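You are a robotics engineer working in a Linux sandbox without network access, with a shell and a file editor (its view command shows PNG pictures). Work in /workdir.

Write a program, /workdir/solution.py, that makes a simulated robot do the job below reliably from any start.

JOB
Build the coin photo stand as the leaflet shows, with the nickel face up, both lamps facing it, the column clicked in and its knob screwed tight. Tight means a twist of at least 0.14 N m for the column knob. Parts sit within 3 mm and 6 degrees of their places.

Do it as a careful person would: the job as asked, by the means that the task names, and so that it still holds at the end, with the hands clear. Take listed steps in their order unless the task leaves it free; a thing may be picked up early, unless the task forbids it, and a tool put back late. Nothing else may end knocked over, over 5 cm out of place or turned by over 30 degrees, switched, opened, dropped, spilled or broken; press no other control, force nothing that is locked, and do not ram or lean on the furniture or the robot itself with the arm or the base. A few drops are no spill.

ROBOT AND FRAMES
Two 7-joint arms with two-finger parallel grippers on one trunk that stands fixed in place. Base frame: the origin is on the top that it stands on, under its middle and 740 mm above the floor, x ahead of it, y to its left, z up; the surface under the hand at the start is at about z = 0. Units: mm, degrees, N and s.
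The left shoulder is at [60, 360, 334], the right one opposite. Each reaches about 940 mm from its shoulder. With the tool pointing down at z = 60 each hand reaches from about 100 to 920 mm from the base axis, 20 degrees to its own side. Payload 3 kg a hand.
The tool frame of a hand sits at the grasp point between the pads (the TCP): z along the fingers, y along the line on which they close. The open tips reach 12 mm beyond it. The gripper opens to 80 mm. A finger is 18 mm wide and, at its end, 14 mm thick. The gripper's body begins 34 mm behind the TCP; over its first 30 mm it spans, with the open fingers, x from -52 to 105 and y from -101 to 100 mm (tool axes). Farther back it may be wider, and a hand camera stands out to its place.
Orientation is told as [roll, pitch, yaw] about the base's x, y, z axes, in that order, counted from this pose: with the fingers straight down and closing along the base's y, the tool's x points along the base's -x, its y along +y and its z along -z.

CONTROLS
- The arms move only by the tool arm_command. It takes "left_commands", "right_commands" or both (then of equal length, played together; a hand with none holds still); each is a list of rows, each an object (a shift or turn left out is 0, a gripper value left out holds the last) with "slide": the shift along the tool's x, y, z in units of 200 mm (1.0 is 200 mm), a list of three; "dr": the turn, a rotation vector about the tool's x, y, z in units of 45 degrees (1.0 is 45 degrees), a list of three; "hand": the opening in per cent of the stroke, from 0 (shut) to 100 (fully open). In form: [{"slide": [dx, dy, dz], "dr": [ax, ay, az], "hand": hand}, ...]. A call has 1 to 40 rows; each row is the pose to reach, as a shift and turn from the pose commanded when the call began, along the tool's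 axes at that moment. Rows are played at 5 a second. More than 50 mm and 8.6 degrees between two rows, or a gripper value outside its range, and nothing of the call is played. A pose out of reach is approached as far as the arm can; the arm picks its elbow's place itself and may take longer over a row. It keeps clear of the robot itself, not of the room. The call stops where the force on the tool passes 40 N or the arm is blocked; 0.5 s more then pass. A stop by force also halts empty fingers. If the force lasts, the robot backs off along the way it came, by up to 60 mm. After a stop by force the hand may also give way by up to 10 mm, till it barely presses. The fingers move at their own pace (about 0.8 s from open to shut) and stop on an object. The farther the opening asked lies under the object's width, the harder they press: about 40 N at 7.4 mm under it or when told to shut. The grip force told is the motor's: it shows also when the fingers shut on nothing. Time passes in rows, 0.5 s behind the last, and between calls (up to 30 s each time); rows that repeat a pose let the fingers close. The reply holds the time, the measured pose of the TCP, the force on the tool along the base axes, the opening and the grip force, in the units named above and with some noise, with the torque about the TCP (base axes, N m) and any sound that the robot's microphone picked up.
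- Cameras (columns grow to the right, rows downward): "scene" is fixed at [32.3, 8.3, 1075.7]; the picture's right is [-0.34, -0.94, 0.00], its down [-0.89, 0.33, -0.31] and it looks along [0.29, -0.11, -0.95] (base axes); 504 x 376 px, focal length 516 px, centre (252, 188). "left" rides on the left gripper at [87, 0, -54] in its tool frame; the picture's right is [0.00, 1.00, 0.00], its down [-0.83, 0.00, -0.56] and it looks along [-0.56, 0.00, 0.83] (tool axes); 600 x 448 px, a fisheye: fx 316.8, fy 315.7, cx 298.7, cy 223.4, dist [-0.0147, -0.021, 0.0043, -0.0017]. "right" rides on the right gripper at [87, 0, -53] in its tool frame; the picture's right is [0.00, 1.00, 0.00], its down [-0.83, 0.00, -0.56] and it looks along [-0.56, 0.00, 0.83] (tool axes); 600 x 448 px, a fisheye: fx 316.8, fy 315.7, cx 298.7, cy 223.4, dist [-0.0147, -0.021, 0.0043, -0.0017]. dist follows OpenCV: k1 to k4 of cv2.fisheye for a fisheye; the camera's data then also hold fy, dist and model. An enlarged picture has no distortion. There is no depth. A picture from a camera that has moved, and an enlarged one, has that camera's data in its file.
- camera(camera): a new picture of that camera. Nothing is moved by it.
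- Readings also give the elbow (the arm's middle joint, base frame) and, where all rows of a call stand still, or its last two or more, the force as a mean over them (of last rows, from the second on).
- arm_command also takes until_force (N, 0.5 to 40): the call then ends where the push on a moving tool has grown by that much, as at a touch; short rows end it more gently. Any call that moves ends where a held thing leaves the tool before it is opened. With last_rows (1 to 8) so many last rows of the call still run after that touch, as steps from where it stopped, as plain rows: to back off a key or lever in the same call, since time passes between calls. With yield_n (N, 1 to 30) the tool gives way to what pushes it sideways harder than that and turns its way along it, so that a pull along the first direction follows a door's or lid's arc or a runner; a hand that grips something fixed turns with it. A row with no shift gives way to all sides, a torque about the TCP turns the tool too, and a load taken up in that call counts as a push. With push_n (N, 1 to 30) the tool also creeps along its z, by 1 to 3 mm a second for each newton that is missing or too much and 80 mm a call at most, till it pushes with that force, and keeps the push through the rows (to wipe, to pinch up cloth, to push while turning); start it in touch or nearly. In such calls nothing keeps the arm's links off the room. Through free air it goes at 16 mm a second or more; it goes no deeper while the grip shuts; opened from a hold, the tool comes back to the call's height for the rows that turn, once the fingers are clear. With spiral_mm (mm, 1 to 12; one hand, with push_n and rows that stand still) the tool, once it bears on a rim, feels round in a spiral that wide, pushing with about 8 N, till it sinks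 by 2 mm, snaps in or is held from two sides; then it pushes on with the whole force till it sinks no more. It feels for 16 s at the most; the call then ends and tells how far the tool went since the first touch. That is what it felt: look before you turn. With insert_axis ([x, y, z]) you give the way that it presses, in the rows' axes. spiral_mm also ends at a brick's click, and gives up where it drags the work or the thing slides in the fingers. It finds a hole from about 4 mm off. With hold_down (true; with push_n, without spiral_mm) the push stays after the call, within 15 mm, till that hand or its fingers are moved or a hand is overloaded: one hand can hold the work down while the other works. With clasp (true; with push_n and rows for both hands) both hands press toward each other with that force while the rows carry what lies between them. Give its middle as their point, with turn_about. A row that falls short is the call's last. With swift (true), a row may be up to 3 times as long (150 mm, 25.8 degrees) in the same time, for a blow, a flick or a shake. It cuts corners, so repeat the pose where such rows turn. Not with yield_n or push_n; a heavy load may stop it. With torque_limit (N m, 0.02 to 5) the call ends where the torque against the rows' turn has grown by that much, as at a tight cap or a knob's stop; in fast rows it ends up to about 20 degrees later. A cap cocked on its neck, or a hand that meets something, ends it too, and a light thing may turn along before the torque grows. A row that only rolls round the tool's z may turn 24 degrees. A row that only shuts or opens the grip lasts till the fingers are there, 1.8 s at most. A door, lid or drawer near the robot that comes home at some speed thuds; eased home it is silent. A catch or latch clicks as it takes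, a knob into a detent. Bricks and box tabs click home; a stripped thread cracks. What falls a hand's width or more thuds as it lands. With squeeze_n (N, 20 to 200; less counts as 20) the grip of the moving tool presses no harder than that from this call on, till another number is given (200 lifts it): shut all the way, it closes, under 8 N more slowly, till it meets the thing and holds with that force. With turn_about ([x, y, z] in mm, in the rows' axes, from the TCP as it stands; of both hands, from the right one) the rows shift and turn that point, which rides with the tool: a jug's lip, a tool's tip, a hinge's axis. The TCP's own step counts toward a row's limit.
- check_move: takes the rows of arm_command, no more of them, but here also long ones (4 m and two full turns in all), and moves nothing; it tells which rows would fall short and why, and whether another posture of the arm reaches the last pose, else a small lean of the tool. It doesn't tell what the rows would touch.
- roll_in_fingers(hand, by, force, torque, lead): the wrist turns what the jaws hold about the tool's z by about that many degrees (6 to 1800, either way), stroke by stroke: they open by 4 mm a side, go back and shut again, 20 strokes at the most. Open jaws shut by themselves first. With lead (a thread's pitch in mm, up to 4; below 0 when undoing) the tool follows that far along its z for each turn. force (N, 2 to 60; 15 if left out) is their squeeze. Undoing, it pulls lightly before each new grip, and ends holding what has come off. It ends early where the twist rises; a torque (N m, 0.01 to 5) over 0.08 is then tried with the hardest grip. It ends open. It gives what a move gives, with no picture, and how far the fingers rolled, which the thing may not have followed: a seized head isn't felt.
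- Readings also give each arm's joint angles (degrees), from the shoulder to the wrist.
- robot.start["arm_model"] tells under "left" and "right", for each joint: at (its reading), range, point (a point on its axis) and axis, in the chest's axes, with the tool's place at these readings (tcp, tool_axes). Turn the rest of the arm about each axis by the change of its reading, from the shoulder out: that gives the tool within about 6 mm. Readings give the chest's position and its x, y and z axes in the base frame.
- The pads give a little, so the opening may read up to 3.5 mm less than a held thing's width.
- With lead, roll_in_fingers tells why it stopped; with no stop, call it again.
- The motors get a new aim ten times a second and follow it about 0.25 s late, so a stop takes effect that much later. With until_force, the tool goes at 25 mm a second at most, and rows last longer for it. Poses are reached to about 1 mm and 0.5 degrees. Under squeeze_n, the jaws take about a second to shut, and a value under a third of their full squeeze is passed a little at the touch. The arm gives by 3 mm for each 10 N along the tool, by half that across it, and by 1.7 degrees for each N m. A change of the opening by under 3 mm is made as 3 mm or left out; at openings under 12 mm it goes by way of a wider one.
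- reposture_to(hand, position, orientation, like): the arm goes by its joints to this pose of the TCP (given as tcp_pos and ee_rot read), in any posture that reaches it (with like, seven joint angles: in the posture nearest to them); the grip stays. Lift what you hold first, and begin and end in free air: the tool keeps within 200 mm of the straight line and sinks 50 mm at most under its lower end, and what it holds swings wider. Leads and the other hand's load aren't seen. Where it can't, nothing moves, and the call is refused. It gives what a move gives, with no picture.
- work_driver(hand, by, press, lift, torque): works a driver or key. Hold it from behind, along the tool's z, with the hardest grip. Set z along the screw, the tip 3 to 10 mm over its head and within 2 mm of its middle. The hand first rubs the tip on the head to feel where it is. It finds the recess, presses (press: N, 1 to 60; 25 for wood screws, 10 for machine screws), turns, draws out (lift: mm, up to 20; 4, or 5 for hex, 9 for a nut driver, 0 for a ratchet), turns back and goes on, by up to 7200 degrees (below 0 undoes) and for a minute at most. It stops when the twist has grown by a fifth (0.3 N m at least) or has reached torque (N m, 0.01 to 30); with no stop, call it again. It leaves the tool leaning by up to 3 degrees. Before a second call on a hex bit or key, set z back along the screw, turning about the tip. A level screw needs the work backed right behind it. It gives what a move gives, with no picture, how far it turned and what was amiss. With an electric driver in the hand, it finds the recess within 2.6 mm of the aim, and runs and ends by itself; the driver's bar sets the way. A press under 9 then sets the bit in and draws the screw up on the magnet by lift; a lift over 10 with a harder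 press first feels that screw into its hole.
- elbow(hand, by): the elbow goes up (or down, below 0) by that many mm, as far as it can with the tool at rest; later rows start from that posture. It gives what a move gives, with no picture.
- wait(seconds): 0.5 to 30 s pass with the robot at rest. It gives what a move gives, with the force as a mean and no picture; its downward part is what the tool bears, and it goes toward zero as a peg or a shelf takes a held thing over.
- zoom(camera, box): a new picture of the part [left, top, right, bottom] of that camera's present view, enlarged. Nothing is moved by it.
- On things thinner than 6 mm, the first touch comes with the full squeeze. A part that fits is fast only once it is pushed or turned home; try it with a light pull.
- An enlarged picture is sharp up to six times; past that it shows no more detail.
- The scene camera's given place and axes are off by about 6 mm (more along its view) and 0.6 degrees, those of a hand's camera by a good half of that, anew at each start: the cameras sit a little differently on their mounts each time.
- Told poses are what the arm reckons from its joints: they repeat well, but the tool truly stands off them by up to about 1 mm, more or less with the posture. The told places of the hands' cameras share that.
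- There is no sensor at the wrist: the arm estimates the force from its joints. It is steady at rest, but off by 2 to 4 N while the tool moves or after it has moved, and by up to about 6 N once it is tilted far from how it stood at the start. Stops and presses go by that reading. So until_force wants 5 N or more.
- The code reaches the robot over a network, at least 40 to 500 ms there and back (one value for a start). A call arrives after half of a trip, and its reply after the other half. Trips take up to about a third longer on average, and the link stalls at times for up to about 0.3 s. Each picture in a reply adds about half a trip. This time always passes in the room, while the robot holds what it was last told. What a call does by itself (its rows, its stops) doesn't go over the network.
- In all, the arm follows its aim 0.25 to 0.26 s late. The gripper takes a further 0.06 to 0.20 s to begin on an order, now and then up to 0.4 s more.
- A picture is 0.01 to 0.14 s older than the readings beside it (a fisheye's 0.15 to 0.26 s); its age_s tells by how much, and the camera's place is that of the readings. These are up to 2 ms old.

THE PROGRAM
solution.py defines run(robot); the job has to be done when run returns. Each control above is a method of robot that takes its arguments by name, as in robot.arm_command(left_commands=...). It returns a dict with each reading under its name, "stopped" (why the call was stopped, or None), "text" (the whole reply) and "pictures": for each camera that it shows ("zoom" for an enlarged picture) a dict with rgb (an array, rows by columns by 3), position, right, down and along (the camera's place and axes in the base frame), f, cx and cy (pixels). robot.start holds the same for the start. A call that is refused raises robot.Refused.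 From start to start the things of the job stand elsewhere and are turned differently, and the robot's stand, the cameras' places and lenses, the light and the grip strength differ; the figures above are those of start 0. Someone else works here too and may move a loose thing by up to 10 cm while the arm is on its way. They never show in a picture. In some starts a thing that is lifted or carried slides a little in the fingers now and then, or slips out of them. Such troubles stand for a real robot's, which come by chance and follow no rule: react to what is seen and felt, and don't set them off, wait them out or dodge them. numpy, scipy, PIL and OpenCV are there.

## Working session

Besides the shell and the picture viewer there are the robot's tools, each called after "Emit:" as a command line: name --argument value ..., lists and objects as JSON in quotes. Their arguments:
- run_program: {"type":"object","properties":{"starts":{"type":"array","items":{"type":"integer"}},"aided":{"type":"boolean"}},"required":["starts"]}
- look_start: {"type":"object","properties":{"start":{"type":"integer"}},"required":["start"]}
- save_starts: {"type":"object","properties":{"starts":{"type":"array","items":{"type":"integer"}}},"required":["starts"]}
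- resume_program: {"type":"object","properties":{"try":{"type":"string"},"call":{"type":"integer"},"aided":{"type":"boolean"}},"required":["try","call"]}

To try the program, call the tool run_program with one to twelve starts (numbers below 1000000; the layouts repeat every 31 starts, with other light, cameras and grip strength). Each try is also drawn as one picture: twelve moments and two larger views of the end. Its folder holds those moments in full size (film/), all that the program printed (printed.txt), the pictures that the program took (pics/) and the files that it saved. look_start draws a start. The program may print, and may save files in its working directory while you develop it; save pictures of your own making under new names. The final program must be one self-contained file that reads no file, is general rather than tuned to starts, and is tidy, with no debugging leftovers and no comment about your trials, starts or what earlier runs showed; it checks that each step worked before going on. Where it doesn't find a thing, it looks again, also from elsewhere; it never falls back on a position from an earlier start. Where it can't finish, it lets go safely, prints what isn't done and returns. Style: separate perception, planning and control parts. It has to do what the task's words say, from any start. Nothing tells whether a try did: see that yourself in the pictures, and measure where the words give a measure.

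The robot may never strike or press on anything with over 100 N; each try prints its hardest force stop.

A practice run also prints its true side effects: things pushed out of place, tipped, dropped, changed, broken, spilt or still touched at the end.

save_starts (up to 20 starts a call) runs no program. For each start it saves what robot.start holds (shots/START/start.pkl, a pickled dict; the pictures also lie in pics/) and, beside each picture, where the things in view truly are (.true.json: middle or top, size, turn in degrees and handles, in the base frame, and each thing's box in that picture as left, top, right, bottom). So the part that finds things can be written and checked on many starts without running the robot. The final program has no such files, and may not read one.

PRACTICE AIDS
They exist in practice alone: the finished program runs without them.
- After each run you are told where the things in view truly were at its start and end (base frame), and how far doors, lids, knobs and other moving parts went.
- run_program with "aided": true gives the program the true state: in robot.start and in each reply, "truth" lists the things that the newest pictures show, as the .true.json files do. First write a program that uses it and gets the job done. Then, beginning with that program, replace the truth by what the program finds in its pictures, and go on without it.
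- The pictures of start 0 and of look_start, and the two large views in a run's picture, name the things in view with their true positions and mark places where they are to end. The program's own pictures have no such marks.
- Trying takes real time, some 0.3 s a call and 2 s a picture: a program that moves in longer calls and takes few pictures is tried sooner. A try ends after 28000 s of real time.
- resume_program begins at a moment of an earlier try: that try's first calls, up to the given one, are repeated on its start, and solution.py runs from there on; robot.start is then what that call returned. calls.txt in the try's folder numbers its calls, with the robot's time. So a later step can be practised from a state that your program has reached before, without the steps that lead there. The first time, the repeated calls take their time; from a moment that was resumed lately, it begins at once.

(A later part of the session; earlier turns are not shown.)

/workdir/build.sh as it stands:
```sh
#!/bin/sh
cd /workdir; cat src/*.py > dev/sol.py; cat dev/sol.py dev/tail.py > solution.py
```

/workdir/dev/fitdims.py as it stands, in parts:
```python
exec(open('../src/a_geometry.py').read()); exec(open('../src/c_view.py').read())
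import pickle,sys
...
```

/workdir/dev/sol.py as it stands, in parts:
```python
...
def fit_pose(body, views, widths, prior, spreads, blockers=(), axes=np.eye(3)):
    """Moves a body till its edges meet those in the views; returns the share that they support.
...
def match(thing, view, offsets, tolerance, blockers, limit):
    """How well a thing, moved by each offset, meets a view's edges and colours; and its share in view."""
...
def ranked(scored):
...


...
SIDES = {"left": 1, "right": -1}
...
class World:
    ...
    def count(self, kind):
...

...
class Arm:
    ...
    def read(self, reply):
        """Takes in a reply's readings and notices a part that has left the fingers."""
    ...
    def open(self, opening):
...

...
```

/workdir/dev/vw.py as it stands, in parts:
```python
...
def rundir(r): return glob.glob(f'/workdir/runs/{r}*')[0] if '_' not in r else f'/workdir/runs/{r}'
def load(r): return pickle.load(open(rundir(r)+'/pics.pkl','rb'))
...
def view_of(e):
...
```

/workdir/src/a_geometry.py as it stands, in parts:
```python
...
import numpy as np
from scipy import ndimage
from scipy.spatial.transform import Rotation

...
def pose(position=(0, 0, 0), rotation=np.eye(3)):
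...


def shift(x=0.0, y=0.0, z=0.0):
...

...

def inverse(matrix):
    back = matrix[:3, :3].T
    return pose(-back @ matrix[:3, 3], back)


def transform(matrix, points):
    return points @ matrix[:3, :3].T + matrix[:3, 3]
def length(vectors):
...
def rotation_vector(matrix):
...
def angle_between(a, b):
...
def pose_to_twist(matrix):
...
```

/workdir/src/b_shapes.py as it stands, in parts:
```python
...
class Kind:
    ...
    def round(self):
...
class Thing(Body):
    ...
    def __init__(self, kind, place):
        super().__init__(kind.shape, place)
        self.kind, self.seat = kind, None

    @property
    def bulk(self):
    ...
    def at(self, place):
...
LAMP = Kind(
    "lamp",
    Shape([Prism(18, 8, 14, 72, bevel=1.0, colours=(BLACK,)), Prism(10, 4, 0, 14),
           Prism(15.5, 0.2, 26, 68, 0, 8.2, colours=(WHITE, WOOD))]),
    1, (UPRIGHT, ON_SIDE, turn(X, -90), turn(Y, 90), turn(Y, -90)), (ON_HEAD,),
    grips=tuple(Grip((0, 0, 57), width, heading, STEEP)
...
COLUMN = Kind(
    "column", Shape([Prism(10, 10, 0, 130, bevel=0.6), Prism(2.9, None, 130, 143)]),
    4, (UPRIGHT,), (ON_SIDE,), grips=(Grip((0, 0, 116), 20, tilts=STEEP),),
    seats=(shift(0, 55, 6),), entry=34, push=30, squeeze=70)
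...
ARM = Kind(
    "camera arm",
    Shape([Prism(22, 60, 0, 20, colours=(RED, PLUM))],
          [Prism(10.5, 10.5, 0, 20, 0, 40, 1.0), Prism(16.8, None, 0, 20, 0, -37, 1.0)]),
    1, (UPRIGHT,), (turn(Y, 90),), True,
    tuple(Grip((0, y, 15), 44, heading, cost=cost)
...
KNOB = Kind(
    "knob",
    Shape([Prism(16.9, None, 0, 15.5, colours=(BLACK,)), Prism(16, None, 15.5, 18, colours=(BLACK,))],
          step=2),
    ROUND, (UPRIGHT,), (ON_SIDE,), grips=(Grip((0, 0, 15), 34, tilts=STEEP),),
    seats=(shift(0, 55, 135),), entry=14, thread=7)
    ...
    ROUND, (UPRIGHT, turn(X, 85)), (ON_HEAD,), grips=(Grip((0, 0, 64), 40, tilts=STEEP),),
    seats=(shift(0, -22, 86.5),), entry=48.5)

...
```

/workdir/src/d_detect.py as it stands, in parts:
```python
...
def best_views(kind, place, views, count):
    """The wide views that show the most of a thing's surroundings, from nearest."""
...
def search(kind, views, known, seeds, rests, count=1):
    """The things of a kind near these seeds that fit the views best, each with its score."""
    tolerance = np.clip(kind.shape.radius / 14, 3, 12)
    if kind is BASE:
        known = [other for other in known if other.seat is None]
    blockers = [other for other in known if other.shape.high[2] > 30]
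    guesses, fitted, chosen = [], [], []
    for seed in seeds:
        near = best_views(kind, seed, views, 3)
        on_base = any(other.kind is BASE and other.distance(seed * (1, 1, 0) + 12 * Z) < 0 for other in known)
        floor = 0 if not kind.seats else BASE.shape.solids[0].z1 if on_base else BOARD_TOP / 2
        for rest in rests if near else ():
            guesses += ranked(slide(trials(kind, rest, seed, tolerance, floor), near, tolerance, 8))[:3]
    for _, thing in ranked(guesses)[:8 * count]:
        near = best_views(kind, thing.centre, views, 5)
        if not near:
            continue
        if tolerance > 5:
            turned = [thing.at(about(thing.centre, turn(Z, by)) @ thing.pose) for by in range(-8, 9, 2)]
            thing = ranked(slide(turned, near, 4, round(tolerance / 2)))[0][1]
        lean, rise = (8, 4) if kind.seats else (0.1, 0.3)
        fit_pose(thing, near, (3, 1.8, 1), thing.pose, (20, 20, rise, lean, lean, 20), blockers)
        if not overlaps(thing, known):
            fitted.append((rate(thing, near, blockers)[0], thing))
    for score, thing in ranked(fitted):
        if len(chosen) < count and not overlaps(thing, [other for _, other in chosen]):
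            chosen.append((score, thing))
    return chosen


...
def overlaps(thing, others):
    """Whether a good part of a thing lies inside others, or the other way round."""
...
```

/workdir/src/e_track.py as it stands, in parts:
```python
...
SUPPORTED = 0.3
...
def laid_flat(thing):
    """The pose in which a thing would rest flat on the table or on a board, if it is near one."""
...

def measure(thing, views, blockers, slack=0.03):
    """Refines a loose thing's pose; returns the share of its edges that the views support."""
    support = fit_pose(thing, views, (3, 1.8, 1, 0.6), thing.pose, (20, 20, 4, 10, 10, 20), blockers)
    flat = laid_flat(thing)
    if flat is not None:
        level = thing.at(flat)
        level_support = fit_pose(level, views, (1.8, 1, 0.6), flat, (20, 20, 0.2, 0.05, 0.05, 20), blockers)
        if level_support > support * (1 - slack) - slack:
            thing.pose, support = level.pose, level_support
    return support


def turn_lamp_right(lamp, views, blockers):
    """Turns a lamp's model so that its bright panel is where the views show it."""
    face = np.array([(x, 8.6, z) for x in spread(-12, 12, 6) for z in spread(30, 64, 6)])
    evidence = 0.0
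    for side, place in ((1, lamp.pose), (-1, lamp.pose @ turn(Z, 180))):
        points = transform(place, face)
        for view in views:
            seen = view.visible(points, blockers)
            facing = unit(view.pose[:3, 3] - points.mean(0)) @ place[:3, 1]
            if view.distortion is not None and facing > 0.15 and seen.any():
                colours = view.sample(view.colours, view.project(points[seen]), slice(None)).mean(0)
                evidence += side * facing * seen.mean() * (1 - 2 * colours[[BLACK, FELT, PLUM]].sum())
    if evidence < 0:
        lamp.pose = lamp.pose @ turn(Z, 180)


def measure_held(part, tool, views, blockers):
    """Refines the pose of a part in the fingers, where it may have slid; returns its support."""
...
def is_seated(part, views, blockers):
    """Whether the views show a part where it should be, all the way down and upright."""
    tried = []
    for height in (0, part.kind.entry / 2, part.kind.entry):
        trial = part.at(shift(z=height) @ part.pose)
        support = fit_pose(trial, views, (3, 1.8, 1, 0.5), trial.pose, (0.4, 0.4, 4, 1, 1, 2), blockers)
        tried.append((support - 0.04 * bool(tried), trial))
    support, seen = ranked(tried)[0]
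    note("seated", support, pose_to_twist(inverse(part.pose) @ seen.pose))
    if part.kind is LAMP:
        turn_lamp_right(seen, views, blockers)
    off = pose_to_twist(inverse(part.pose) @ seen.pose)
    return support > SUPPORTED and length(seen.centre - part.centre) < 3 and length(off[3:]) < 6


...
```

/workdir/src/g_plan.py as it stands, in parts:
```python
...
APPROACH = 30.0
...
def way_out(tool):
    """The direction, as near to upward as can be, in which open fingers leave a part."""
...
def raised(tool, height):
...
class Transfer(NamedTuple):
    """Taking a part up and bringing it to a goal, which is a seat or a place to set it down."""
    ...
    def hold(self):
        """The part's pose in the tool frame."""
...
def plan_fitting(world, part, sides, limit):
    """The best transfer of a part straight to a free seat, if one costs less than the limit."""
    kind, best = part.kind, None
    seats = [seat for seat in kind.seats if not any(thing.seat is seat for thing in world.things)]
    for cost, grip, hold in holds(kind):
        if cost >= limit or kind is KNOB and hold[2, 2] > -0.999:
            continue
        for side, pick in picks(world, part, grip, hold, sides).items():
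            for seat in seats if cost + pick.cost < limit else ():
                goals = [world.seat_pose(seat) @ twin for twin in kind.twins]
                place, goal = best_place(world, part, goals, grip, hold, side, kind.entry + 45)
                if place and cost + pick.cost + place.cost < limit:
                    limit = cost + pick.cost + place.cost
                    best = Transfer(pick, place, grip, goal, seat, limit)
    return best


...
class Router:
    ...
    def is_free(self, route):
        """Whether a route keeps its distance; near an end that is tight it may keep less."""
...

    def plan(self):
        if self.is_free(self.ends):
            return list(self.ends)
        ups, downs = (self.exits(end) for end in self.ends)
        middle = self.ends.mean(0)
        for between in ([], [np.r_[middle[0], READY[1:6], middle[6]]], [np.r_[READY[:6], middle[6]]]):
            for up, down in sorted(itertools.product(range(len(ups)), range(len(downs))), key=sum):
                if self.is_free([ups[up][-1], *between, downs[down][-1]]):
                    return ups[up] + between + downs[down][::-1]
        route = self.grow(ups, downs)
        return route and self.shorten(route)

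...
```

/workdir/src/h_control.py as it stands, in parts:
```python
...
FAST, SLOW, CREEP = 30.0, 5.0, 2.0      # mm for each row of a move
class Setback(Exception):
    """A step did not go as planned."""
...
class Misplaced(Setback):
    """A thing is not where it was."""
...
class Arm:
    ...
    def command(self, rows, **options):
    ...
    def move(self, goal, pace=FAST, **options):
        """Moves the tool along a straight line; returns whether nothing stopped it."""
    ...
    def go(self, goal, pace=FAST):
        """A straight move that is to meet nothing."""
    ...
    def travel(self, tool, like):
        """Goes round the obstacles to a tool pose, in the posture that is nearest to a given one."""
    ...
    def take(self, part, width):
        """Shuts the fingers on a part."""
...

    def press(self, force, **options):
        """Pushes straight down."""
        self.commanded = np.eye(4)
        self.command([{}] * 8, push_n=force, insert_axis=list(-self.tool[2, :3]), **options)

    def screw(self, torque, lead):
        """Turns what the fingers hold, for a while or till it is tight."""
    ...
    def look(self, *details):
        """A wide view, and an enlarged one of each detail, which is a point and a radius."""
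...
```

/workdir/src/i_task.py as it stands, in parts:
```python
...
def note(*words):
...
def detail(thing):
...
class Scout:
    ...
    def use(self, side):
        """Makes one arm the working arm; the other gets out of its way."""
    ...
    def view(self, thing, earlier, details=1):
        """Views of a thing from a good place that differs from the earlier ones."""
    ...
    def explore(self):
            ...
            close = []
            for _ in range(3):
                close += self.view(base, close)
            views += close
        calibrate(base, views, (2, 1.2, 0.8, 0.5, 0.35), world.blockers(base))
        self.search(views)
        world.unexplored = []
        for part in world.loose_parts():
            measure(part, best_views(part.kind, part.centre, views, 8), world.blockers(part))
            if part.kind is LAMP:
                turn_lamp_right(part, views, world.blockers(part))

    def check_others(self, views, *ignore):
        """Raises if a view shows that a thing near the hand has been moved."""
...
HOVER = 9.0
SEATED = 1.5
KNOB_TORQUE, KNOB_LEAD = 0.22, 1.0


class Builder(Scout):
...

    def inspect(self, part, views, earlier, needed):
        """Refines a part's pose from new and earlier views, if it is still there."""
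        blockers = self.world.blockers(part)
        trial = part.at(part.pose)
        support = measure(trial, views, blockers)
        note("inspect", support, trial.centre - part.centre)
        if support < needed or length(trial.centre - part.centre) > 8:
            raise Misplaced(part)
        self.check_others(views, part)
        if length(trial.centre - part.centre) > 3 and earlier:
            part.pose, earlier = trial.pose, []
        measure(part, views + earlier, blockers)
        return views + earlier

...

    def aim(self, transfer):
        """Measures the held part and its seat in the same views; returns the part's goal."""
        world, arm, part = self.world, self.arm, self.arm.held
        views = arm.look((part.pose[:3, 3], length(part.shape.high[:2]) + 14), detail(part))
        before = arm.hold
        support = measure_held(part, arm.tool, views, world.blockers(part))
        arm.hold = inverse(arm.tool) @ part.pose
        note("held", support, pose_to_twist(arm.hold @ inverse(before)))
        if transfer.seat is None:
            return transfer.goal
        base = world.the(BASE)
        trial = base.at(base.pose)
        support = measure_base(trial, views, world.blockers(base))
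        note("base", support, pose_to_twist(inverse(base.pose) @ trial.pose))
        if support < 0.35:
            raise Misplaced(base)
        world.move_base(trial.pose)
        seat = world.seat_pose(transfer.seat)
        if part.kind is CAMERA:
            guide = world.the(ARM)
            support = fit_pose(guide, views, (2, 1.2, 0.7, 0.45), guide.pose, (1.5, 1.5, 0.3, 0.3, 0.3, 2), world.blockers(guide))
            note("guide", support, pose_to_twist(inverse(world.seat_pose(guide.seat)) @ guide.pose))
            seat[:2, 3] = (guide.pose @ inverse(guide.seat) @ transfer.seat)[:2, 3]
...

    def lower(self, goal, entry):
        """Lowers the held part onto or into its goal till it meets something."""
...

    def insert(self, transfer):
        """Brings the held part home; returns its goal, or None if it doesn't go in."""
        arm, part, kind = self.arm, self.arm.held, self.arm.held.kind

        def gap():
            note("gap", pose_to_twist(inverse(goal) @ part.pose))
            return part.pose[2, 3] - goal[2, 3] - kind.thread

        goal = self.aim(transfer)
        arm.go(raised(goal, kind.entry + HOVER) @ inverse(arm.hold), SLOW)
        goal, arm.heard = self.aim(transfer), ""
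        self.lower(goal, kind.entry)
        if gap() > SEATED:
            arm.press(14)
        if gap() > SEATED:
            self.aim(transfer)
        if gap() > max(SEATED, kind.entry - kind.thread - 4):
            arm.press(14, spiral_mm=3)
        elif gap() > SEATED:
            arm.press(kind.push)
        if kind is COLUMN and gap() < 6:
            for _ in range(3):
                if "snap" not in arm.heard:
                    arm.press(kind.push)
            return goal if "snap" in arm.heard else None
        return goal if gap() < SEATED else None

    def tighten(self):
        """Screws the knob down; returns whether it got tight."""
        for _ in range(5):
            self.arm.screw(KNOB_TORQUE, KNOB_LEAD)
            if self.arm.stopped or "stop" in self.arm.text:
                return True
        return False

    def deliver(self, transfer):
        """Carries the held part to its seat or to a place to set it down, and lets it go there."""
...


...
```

```bash
cd /workdir && python - <<'E'
import re
def sub(f,a,b):
    s=open(f).read(); assert s.count(a)==1,(f,a,s.count(a)); open(f,'w').write(s.replace(a,b))
sub('src/a_geometry.py','''def inverse(matrix):
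    back = matrix[:3, :3].T
    return pose(-back @ matrix[:3, 3], back)


''','')
sub('src/a_geometry.py','from scipy import ndimage\n','from numpy.linalg import inv as inverse\nfrom scipy import ndimage\n')
sub('src/b_shapes.py','seats=(shift(0, -22, 86.5),), entry=48.5)','seats=(shift(0, -22, 89),), entry=46)')
sub('src/b_shapes.py','''        self.kind, self.seat = kind, None
''','''        self.kind, self.seat = kind, None
        self.views = []         # those that show it at this place
''')
s=open('src/e_track.py').read()
a=s.index('def measure(thing'); b=s.index('def turn_lamp_right')
s=s[:a]+'''def measure(thing, views, blockers):
    """Refines a loose thing's pose; returns the share of its edges that the views support."""
    free = thing.at(thing.pose)
    tried = [(fit_pose(free, views, (1.8, 1, 0.6), thing.pose, (3, 3, 2, 4, 4, 8), blockers), free)]
    for flat in (laid_flat(thing), laid_flat(free)):
        if flat is not None:
            level = thing.at(flat)
            support = fit_pose(level, views, (3, 1.8, 1, 0.6), flat, (20, 20, 0.2, 0.05, 0.05, 20), blockers)
            tried.append((support + 0.05, level))
    support, best = ranked(tried)[0]
    thing.pose = best.pose
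    return support


'''+s[b:]
open('src/e_track.py','w').write(s)
E
./build.sh; cd dev; export OMP_NUM_THREADS=1; cat > t3.py <<'E'
from vw import *
import re
for r in sys.argv[1:]:
    P={e[0]:e for e in load(r)}; L=open(rundir(r)+'/log.txt').read().split('\n'); kind=None; seen=0
    for i,l in enumerate(L):
        m=re.match(r'\s+# == (.*) (\d+)',l)
        if m: kind=m.group(1); att=int(m.group(2))
        if '# inspect' in l and att<3:
            n=int(L[i-1].split()[0]); vs=[view_of(P[k])[0] for k in (n,n+1) if k in P]; th=view_of(P[n])[1]
            seated=[s for _,_,s in P[n][5]]
            c=min([t for t,s in zip(th,seated) if t.kind.name==kind and not s],key=lambda t:length(t.centre-vs[0].pose[:3,3])); bl=[t.bulk for t in th if t is not c]
            t=c.at(c.pose); s=measure(t,vs,bl); print(r[-2:],kind,n,round(s,2),np.round(t.centre-c.centre,1),round(angle_between(t.pose[:3,2],c.pose[:3,2]),1),'| was',l[12:])
E
python t3.py 016_start1 016_start2 016_start3 016_start8 | awk '{print}' | cut -c1-120 | sort -k2,3 -s | grep -vE "stage|tube"
```

```text
t2 camera arm 595 0.84 [ 0.5  0.3 -0.6] 0.0 | was  0.79 [ 0.49  0.26 -0.64]
t2 camera arm 601 0.74 [-0.5 -8.3 -6.8] 1.5 | was  0.73 [-0.51 -8.52 -6.97]
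t2 camera arm 615 0.85 [-0.3  0.8 -0.5] 1.0 | was  0.8 [-0.27  0.78 -0.5 ]
t2 camera arm 622 0.73 [ 0.1 -9.4 -6.8] 1.7 | was  0.73 [ 0.07 -9.71 -6.96]
t2 camera arm 636 0.85 [-0.2  0.7 -0.3] 0.9 | was  0.8 [-0.21  0.7  -0.31]
t2 camera arm 643 0.74 [ 0.4 -8.7 -6.9] 1.8 | was  0.74 [ 0.42 -8.92 -7.02]
t3 camera arm 468 0.86 [ 0.  -0.1  0.2] 0.0 | was  0.81 [ 0.02 -0.13  0.24]
t3 camera arm 474 0.86 [ 0.3 -0.5 -0.2] 0.0 | was  0.81 [ 0.28 -0.46 -0.19]
t8 camera arm 384 0.82 [-0.2 -0.  -0.3] 0.0 | was  0.77 [-0.2  -0.04 -0.25]
t8 camera arm 390 0.77 [ 1.4 -0.7 -0.1] 0.0 | was  0.72 [ 1.45 -0.72 -0.09]
t2 column 266 0.73 [-0.1 -0.4  0.1] 0.0 | was  0.69 [-0.05 -0.36  0.12]
t2 column 271 0.8 [ 0.2 -0.1  0.1] 0.0 | was  0.44 [12.26 -0.8  -3.41]
t2 column 286 0.72 [-0.1 -0.2  0.9] 0.1 | was  0.67 [-0.1  -0.21  0.87]
t2 column 291 0.76 [-0.1  0.5  0. ] 0.0 | was  0.39 [-11.04   0.31  -2.54]
t1 column 297 0.79 [-0.4 -0.1  0. ] 0.0 | was  0.74 [-0.4  -0.12  0.01]
t8 column 300 0.83 [0.2 0.3 0.1] 0.0 | was  0.78 [0.18 0.28 0.06]
t1 column 304 0.79 [ 1.2 -0.   0.1] 0.0 | was  0.39 [-13.17   1.28  -5.05]
t8 column 307 0.85 [ 0.2 -0.5  0. ] 0.0 | was  0.8 [ 0.2  -0.54  0.04]
t2 column 308 0.73 [ 0.  -0.2  0.6] 0.1 | was  0.68 [ 0.06 -0.19  0.58]
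t3 column 313 0.79 [ 0.3 -0.1  0.2] 0.0 | was  0.74 [ 0.34 -0.13  0.17]
t2 column 315 0.81 [ 0.   0.5 -0. ] 0.0 | was  0.42 [ 0.26 10.74 -3.06]
t3 column 318 0.83 [-0.3  0.3 -0.1] 0.0 | was  0.43 [-2.25 15.21 -1.64]
t1 column 320 0.79 [-0.5 -0.5  0.4] 0.4 | was  0.74 [-0.48 -0.5   0.37]
t1 column 326 0.8 [0.1 0.1 0. ] 0.0 | was  0.43 [13.15 -0.75 -3.92]
t3 column 334 0.82 [0.3 0.9 1.6] 0.2 | was  0.77 [0.3  0.86 1.58]
t3 column 339 0.82 [ 0.7 -1.  -0.1] 0.0 | was  0.45 [11.8  -1.59 -4.7 ]
t1 column 347 0.79 [-0.2  0.  -0. ] 0.7 | was  0.74 [-0.23  0.01 -0.02]
t1 column 354 0.84 [-0.6  0.6  0. ] 0.0 | was  0.46 [-0.19 10.18 -4.15]
t3 column 355 0.79 [0.6 1.3 1.5] 0.2 | was  0.74 [0.59 1.26 1.48]
t3 column 362 0.8 [-1.4 -1.2 -0. ] 0.0 | was  0.65 [-0.84 -1.3  -7.92]
t8 knob 421 0.66 [ 0.6 -0.3 -0. ] 0.0 | was  0.61 [ 0.64 -0.28 -0.  ]
t8 knob 427 0.7 [ 0.6 -0.2  0. ] 0.0 | was  0.65 [ 0.59 -0.16  0.01]
t3 knob 518 0.72 [-0.4 -0.2  0.3] 0.0 | was  0.67 [-0.4  -0.23  0.29]
t3 knob 527 0.63 [-0.4 -0.5 -0.1] 0.0 | was  0.58 [-0.43 -0.43 -0.06]
t3 knob 559 0.77 [ 0.4 -0.9  0. ] 0.0 | was  0.72 [ 0.37 -0.87  0.04]
t3 knob 565 0.81 [ 1.5 -0.1 -0.1] 0.0 | was  0.76 [ 1.44 -0.12 -0.1 ]
t2 lamp 190 0.74 [ 0.4 -0.1 -0.1] 0.0 | was  0.69 [ 0.43 -0.08 -0.14]
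t1 lamp 191 0.84 [0.4 0.1 0.1] 0.1 | was  0.79 [0.37 0.06 0.12]
t2 lamp 195 0.74 [ 0.1 -0.3 -0.1] 0.0 | was  0.69 [ 0.06 -0.3  -0.13]
t3 lamp 195 0.74 [ 0.8 -0.8 -1.7] 0.6 | was  0.74 [ 0.78 -0.92 -1.82]
t1 lamp 196 0.88 [0.5 0.3 0.1] 0.3 | was  0.83 [0.46 0.28 0.06]
t3 lamp 201 0.88 [0.4 1.  1.9] 0.9 | was  0.83 [0.37 1.05 1.88]
t8 lamp 215 0.87 [ 0.3  0.3 -0.2] 0.0 | was  0.82 [ 0.26  0.29 -0.24]
t1 lamp 218 0.81 [ 0.9  0.6 -0.1] 0.0 | was  0.76 [ 0.91  0.58 -0.14]
t8 lamp 222 0.74 [-0.7 -0.4 -0.2] 0.0 | was  0.69 [-0.65 -0.41 -0.22]
t1 lamp 223 0.88 [ 0.4 -0.2  0.1] 0.0 | was  0.83 [ 0.35 -0.19  0.15]
t2 lamp 227 0.73 [ 0.  -0.4  0.1] 0.4 | was  0.68 [ 0.01 -0.42  0.12]
t3 lamp 231 0.7 [0.  1.6 0.1] 0.0 | was  0.73 [ 0.13  2.21 -2.66]
t2 lamp 233 0.83 [0.  0.7 0. ] 0.8 | was  0.79 [0.03 0.68 0.01]
t3 lamp 236 0.77 [ 1.2  1.1 -0.2] 1.0 | was  0.72 [-0.15 -0.45  0.  ]
t8 lamp 255 0.75 [0.3 0.3 0.1] 0.0 | was  0.7 [0.33 0.33 0.12]
t1 lamp 260 0.75 [ 0.2  0.6 -0.3] 0.0 | was  0.7 [ 0.23  0.57 -0.31]
t8 lamp 262 0.82 [-0.2 -0.5  0. ] 0.0 | was  0.77 [-0.22 -0.49  0.04]
t1 lamp 265 0.87 [-0.7 -0.8  0.1] 0.0 | was  0.82 [-0.75 -0.84  0.12]
t3 lamp 267 0.86 [-0.2  0.5  0.1] 0.0 | was  0.81 [-0.21  0.46  0.06]
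t3 lamp 274 0.82 [-0.  -0.1 -0. ] 0.0 | was  0.77 [-0.03 -0.07 -0.01]
t3 macro camera 606 0.8 [ 0.6 -0.7 -0.1] 0.3 | was  0.75 [ 0.62 -0.68 -0.1 ]
t3 macro camera 612 0.81 [ 0.2  0.2 -0.3] 0.2 | was  0.76 [ 0.2   0.16 -0.28]
t3 macro camera 660 0.73 [-1.5 -0.9  0.3] 0.2 | was  0.68 [-1.54 -0.85  0.31]
t3 macro camera 667 0.82 [-0.1  0.7 -0.3] 0.1 | was  0.77 [-0.06  0.7  -0.28]
t3 macro camera 716 0.73 [-1.8 -0.3  0.3] 0.2 | was  0.68 [-1.77 -0.31  0.34]
t3 macro camera 723 0.82 [ 0.3  0.2 -0.4] 0.1 | was  0.77 [ 0.28  0.19 -0.4 ]
t8 macro camera 460 0.67 [ 0.1 -0.4 -0. ] 0.0 | was  0.62 [ 0.12 -0.45 -0.03]
t8 macro camera 465 0.7 [ 1.  -0.1 -0.1] 0.0 | was  0.65 [ 1.04 -0.1  -0.13]
t1 nickel capsule 115 0.91 [-0.3 -0.1 -0. ] 0.0 | was  0.86 [-0.31 -0.06 -0.04]
t1 nickel capsule 120 0.87 [ 0.6 -0.3 -0.1] 0.0 | was  0.82 [ 0.57 -0.25 -0.06]
t2 nickel capsule 115 0.87 [-0.9  1.5  0.2] 0.0 | was  0.82 [-0.92  1.54  0.21]
t2 nickel capsule 120 0.85 [ 0.   0.2 -0. ] 0.0 | was  0.8 [ 0.02  0.23 -0.02]
t3 nickel capsule 115 0.84 [-0.7  1.   0.3] 0.0 | was  0.79 [-0.74  0.97  0.33]
t3 nickel capsule 121 0.79 [ 0.2 -0.6 -0. ] 0.0 | was  0.74 [ 0.21 -0.58 -0.05]
t8 nickel capsule 118 0.85 [-0.4  0.3 -0. ] 0.0 | was  0.8 [-0.41  0.32 -0.05]
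t8 nickel capsule 123 0.21 [ 2.6 -1.   0. ] 0.0 | was  0.23 [ 3.32 -1.09  2.58]
t8 nickel capsule 142 0.94 [0.1 0.1 0.3] 1.3 | was  0.89 [0.14 0.1  0.32]
t8 nickel capsule 148 0.84 [-0.8  0.4 -0. ] 0.0 | was  0.79 [-0.77  0.4  -0.05]
t8 spacer 344 0.84 [-0.9 -0.3 -0.3] 0.0 | was  0.79 [-0.89 -0.35 -0.26]
t8 spacer 351 0.83 [ 0.6 -0.5 -0.1] 0.0 | was  0.78 [ 0.65 -0.55 -0.12]
t3 spacer 421 0.82 [-0.5 -0.7  0. ] 0.0 | was  0.77 [-0.48 -0.7   0.02]
t2 spacer 424 0.71 [-1.   0.2 -0.4] 0.0 | was  0.66 [-1.05  0.2  -0.4 ]
t2 spacer 429 0.78 [ 0.2 -0.3  0.1] 0.0 | was  0.73 [ 0.23 -0.34  0.06]
t3 spacer 429 0.84 [0.5 0.1 0. ] 0.0 | was  0.79 [0.46 0.11 0.04]
t2 spacer 513 0.76 [ 1.1  0.2 -0.2] 0.0 | was  0.71 [ 1.08  0.18 -0.17]
t2 spacer 518 0.76 [ 0.1 -0.5  0.1] 0.0 | was  0.71 [ 0.05 -0.46  0.1 ]
```

```bash
cd /workdir/dev && export OMP_NUM_THREADS=1 && python vw.py 016_start2 596 601 602 && cat > t4.py <<'E'
from vw import *
P={e[0]:e for e in load('016_start2')}
vs=[view_of(P[n])[0] for n in (601,602)]; th=view_of(P[601])[1]
c=[t for t in th if t.kind is ARM][0]; bl=[t.bulk for t in th if t is not c]
print(c.pose.round(2))
for widths,sp in (((1.8,),(3,3,2,4,4,8)),((1,),(3,3,2,4,4,8)),((.6,),(3,3,2,4,4,8)),((1.8,1,.6),(3,3,2,4,4,8)),((1.8,1,.6),(.3,)*6),((3,1.8,1,.6),(20,20,.2,.05,.05,20)),((1.8,1,.6),(20,20,.2,.05,.05,20))):
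    t=c.at(c.pose); s=fit_pose(t,vs,widths,c.pose,sp,bl); print(widths,round(s,2),np.round(t.centre-c.centre,2),np.round(pose_to_twist(inverse(c.pose)@t.pose),1))
E
python t4.py
```

```text
[[   1.1     0.03    0.01  327.51]
 [  -0.05    1.08    0.01 -203.19]
 [   0.01    0.01    0.98    7.96]
 [   0.      0.      0.      1.  ]]
(1.8,) 0.84 [-0.47 -6.43 -5.54] [-0.3 -6.  -5.6 -0.6  0.5 -0.3]
(1,) 0.49 [ 0.62 -1.77 -1.4 ] [ 0.7 -1.5 -1.4  0.9 -0.6  0.4]
(0.6,) 0.36 [ 0.55 -0.42 -0.28] [ 0.6 -0.2 -0.3  1.1 -0.8  0.6]
(1.8, 1, 0.6) 0.74 [-0.51 -8.31 -6.83] [-0.4 -7.8 -6.9 -1.   1.  -0.4]
(1.8, 1, 0.6) 0.39 [ 0.63 -0.36 -0.34] [ 0.6 -0.1 -0.3  1.1 -0.1  0.4]
(3, 1.8, 1, 0.6) 0.38 [-0.09 -2.89 -0.46] [-0.  -2.7 -0.4  0.   0.   1.7]
(1.8, 1, 0.6) 0.35 [ 1.   -0.95 -0.41] [ 0.9 -0.8 -0.4  0.  -0.   0.5]
```

View /workdir/dev/m.png

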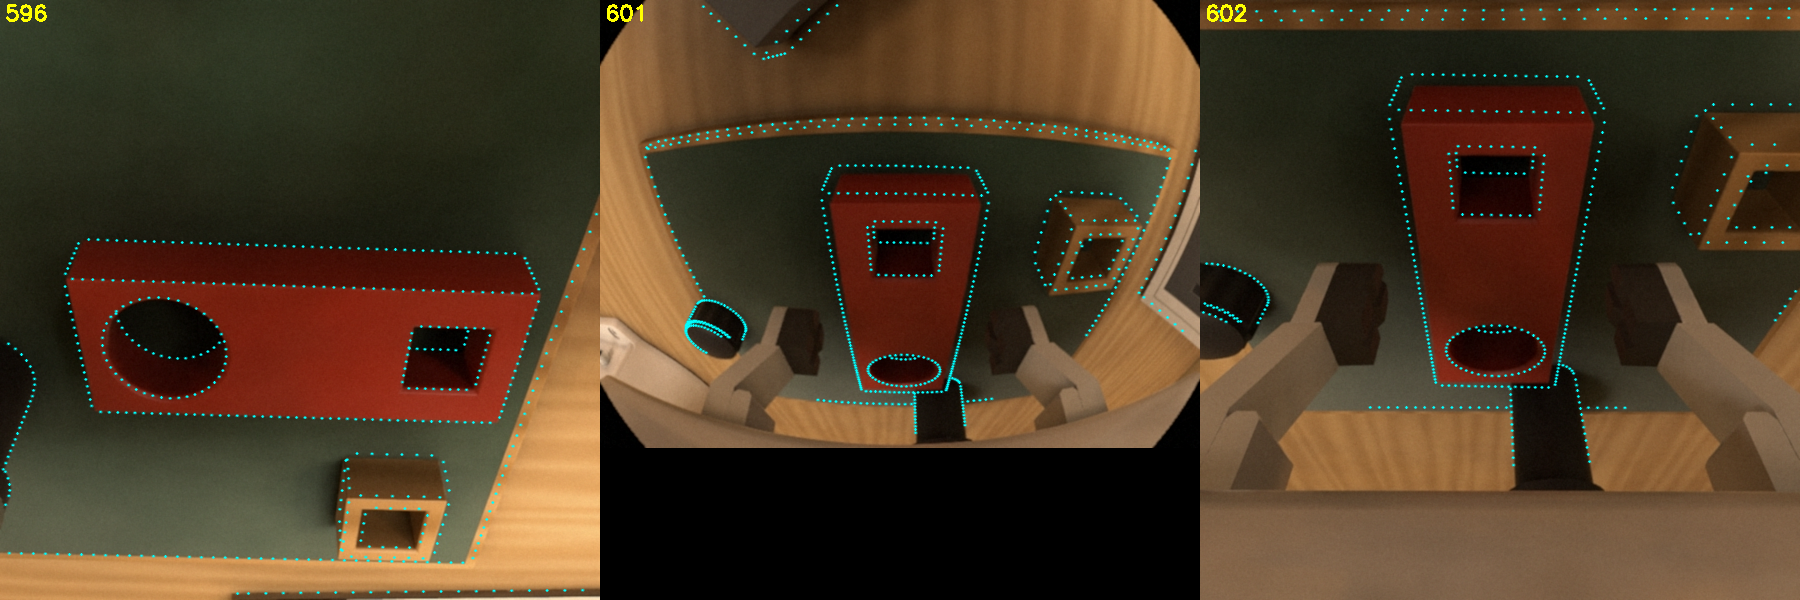

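```bash
cd /workdir && python - <<'E'
def sub(f,a,b):
    s=open(f).read(); assert s.count(a)==1,(f,a,s.count(a)); open(f,'w').write(s.replace(a,b))
def between(f,a,b,new):
    s=open(f).read(); i=s.index(a); j=s.index(b,i); open(f,'w').write(s[:i]+new+s[j:])
T='src/i_task.py'
sub('src/d_detect.py','''        if not overlaps(thing, known):
            fitted''','''        thing.views = near
        if not overlaps(thing, known):
            fitted''')
sub(T,'''            measure(part, best_views(part.kind, part.centre, views, 8), world.blockers(part))
''','''            part.views = best_views(part.kind, part.centre, views, 6)
            measure(part, part.views, world.blockers(part))
''')
between(T,'    def inspect(self','    def aim(self','''    def inspect(self, part, views, needed):
        """Refines a part's pose with new views, if they show that it is still there."""
        blockers = self.world.blockers(part)
        trial = part.at(part.pose)
        support = measure(trial, views, blockers)
        note("inspect", support, trial.centre - part.centre)
        if support < needed or length(trial.centre - part.centre) > 8:
            raise Misplaced(part)
        self.check_others(views, part)
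        if length(trial.centre - part.centre) > 3:
            part.pose, part.views = trial.pose, []
        part.views = views + part.views[:4]
        measure(part, part.views, blockers)

    def fetch(self, part, needed):
        """Takes a part up; returns the transfer that is planned for it."""
        world, seen = self.world, []
        arm = self.use(self.plan(part, {side: 1.5 * (side != self.arm.side) for side in SIDES}).pick.side)
        for index in range(2):
            views = self.view(part, seen) if index == 0 or laid_flat(part) is None else []
            if views:
                self.inspect(part, views, needed)
                seen += views
        if part.kind is LAMP:
            turn_lamp_right(part, part.views, world.blockers(part))
        transfer = self.plan(part, {side: 5 * (side != arm.side) for side in SIDES})
        pick, arm = transfer.pick, self.use(transfer.pick.side)
        note("plan", arm.side, transfer.cost, "tilts", angle_between(pick.tool[:3, 2], -Z), angle_between(transfer.place.tool[:3, 2], -Z), "seat" if transfer.seat is not None else transfer.goal[:3, 3])
        part.pose = pick.tool @ transfer.hold
        world.tried.append(pick.tool)
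        arm.open(pick.opening)
        arm.travel(pose(APPROACH * way_out(pick.tool)) @ pick.tool, pick.posture)
        self.inspect(part, arm.look(detail(part)), needed)
        tool = part.pose @ inverse(transfer.hold)
        arm.go(pose((APPROACH - 5) * way_out(tool)) @ tool, SLOW)
        if not arm.move(tool, SLOW, until_force=10):
            raise Setback("the fingers met something")
        self.way_back = Transfer(pick, pick, transfer.grip, part.pose, None, 0)
        try:
            arm.take(part, transfer.grip.width)
        except Setback:
            arm.open(pick.opening + 10)
            raise
        part.views = []
        arm.go(raised(arm.commanded, 30), SLOW)
        arm.go(raised(arm.commanded, 30))
        return transfer

    def check_hold(self):
        """Measures how the part sits in the fingers; returns the views."""
        arm, part = self.arm, self.arm.held
        views = arm.look((part.pose[:3, 3], length(part.shape.high[:2]) + 14), detail(part))
        before = arm.hold
        support = measure_held(part, arm.tool, views, self.world.blockers(part))
        arm.hold = inverse(arm.tool) @ part.pose
        note("held", support, pose_to_twist(arm.hold @ inverse(before)))
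        return views

''')
between(T,'        world, arm, part = self.world, self.arm, self.arm.held\n        views = arm.look((part','        if transfer.seat is None:\n            return transfer.goal','''        world, part, views = self.world, self.arm.held, self.check_hold()
''')
between(T,'    def insert(self','    def deliver(self','''    def insert(self, transfer):
        """Brings the held part home; returns its goal, or None if it doesn't go in."""
        arm, part, kind = self.arm, self.arm.held, self.arm.held.kind

        def gap():
            return part.pose[2, 3] - goal[2, 3] - kind.thread

        goal = self.aim(transfer)
        arm.go(raised(goal, kind.entry + HOVER) @ inverse(arm.hold), SLOW)
        goal, arm.heard, stalls = self.aim(transfer), "", 0
        self.lower(goal, kind.entry)
        while gap() > SEATED and stalls < 2:
            before = gap()
            if stalls and before > max(SEATED + 1, kind.entry - kind.thread - 4):
                arm.press(GENTLE, 8, spiral_mm=3)
            else:
                arm.press(kind.push if stalls else GENTLE, 8 + int(before / 3))
            self.check_hold()
            stalls = 0 if gap() < before - 1.5 else stalls + 1
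            note("gap", pose_to_twist(inverse(goal) @ part.pose))
        if kind is COLUMN and gap() < 6:
            for _ in range(3):
                if "snap" not in arm.heard:
                    arm.press(kind.push, 8)
            return goal if "snap" in arm.heard else None
        return goal if gap() < SEATED + 1 else None

    def tighten(self):
        """Screws the knob down; returns whether it got tight."""
        for _ in range(6):
            self.arm.screw(KNOB_TORQUE, KNOB_LEAD)
            if self.arm.stopped:
                return "torque asked for" in self.arm.text
        return False

''')
sub(T,'SEATED = 1.5\n','SEATED = 1.5\nGENTLE = 14.0\n')
C='src/h_control.py'
sub(C,'''    def press(self, force, **options):''','''    def press(self, force, rows, **options):''')
sub(C,'self.command([{}] * 8, push_n','self.command([{}] * min(rows, 40), push_n')
P='src/g_plan.py'
sub(P,'''        if cost >= limit or kind is KNOB and hold[2, 2] > -0.999:
''','''        camera_below = hold[2, 0] < -0.6
        if cost >= limit or camera_below or kind is KNOB and hold[2, 2] > -0.999:
''')
sub(P,'''    def plan(self):
        if self.is_free(self.ends):''','''    def plan(self):
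        if self.room_at_ends[1] < -3:
            return None
        if self.is_free(self.ends):''')
sub('src/e_track.py','''    off = pose_to_twist(inverse(part.pose) @ seen.pose)
    return support > SUPPORTED and length(seen.centre - part.centre) < 3 and length(off[3:]) < 6''','''    off, turned = seen.centre - part.centre, length(rotation_vector(inverse(part.pose) @ seen.pose))
    return support > SUPPORTED and length(off[:2]) < 3 and -5 < off[2] < 3 and turned < 6''')
E
./build.sh; cd dev; export OMP_NUM_THREADS=1; cat pl.py; timeout 500 python pl.py 3 2>&1 | tail -20
```

```text
from common import *
K={k.name:k for k in NAMES.values()}
def plan_route(*a): return Router(*a).plan()
def world_of(s):
    w=World(); w.unexplored=[]; w.things=[Thing(K[n],p) for n,p in pickle.load(open(f'world{s}.pkl','rb'))]
    w.wall=min(-585,w.the(CAMERA_BOARD).centre[1]-355)
    for t in w.things:
        if t.kind.seats: unroll(t)
        f=laid_flat(t)
        if f is not None: t.pose=f
    return w
def dry(w,s):
    out=[]; T0=time.time(); q={h:PARKED for h in SIDES}
    for k in STEPS:
        part=next(t for t in w.things if t.kind is k and t.seat is None)
        for it in range(4):
            t0=time.time(); tr=plan_transfer(w,part,EITHER); t1=time.time()-t0
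            if tr is None: out.append(f'!!{k.name} NONE {part.centre.round()} {part.pose[:3,2].round(1)} {t1:.0f}s'); part.seat=[x for x in k.seats if not any(t.seat is x for t in w.things)][0]; part.pose=w.seat_pose(part.seat); break
            h=tr.pick.side; looks=plan_look(w,h,q[h],part); fl=''
            pre=posture_near(h,pose(30*way_out(tr.pick.tool))@tr.pick.tool,tr.pick.posture)
            if not looks: fl+='!!nolook'
            else:
                r=plan_route(h,q[h],looks[0][1],80,None,w.obstacles(h)); fl+='!!' if r is None else str(len(r)-1)
                r=plan_route(h,looks[0][1],pre,tr.pick.opening,None,w.obstacles(h)); fl+='!!' if r is None else str(len(r)-1)
            a=posture_near(h,raised(tr.pick.tool,60),tr.pick.posture); b=posture_near(h,raised(tr.place.tool,(k.entry if tr.seat is not None else 0)+25),tr.place.posture)
            r=plan_route(h,a,b,tr.grip.width,Body(k.shape,inverse(tr.pick.tool)@part.pose),w.obstacles(h,part)); fl+='!!' if r is None else str(len(r)-1)
            q={x:PARKED for x in SIDES}; q[h]=posture_near(h,raised(tr.place.tool,120),tr.place.posture)
            if q[h] is None: q[h]=b
            out.append(f"{k.name.split()[-1][:4]}{'' if tr.seat is not None else '>'+str(tr.goal[:2,3].round())} {h[0]} c{tr.cost:.0f} t{angle_between(tr.pick.tool[:3,2],-Z):.0f}/{angle_between(tr.place.tool[:3,2],-Z):.0f} r{fl} {t1:.0f}+{time.time()-t0-t1:.0f}s")
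            part.pose=tr.goal; part.seat=tr.seat
            if tr.seat is not None: break
    print(s,'%.0fs'%(time.time()-T0),' | '.join(out),flush=True)
if __name__=='__main__':
    for s in map(int,sys.argv[1:]): dry(world_of(s),s)
3 23s stag l c3 t0/0 r211 1+0s | caps r c7 t0/0 r222 2+1s | tube l c1 t0/0 r312 0+0s | lamp>[370. 300.] l c12 t15/75 r123 5+0s | lamp r c2 t0/0 r211 0+1s | lamp l c6 t15/15 r222 0+0s | colu l c3 t0/0 r112 0+0s | spac r c10 t30/30 r212 1+0s | arm l c3 t0/0 r312 0+1s | knob>[350. 300.] r c12 t45/45 r213 7+0s | knob l c7 t0/0 r212 0+1s | came r c10 t25/60 r213 1+0s
```

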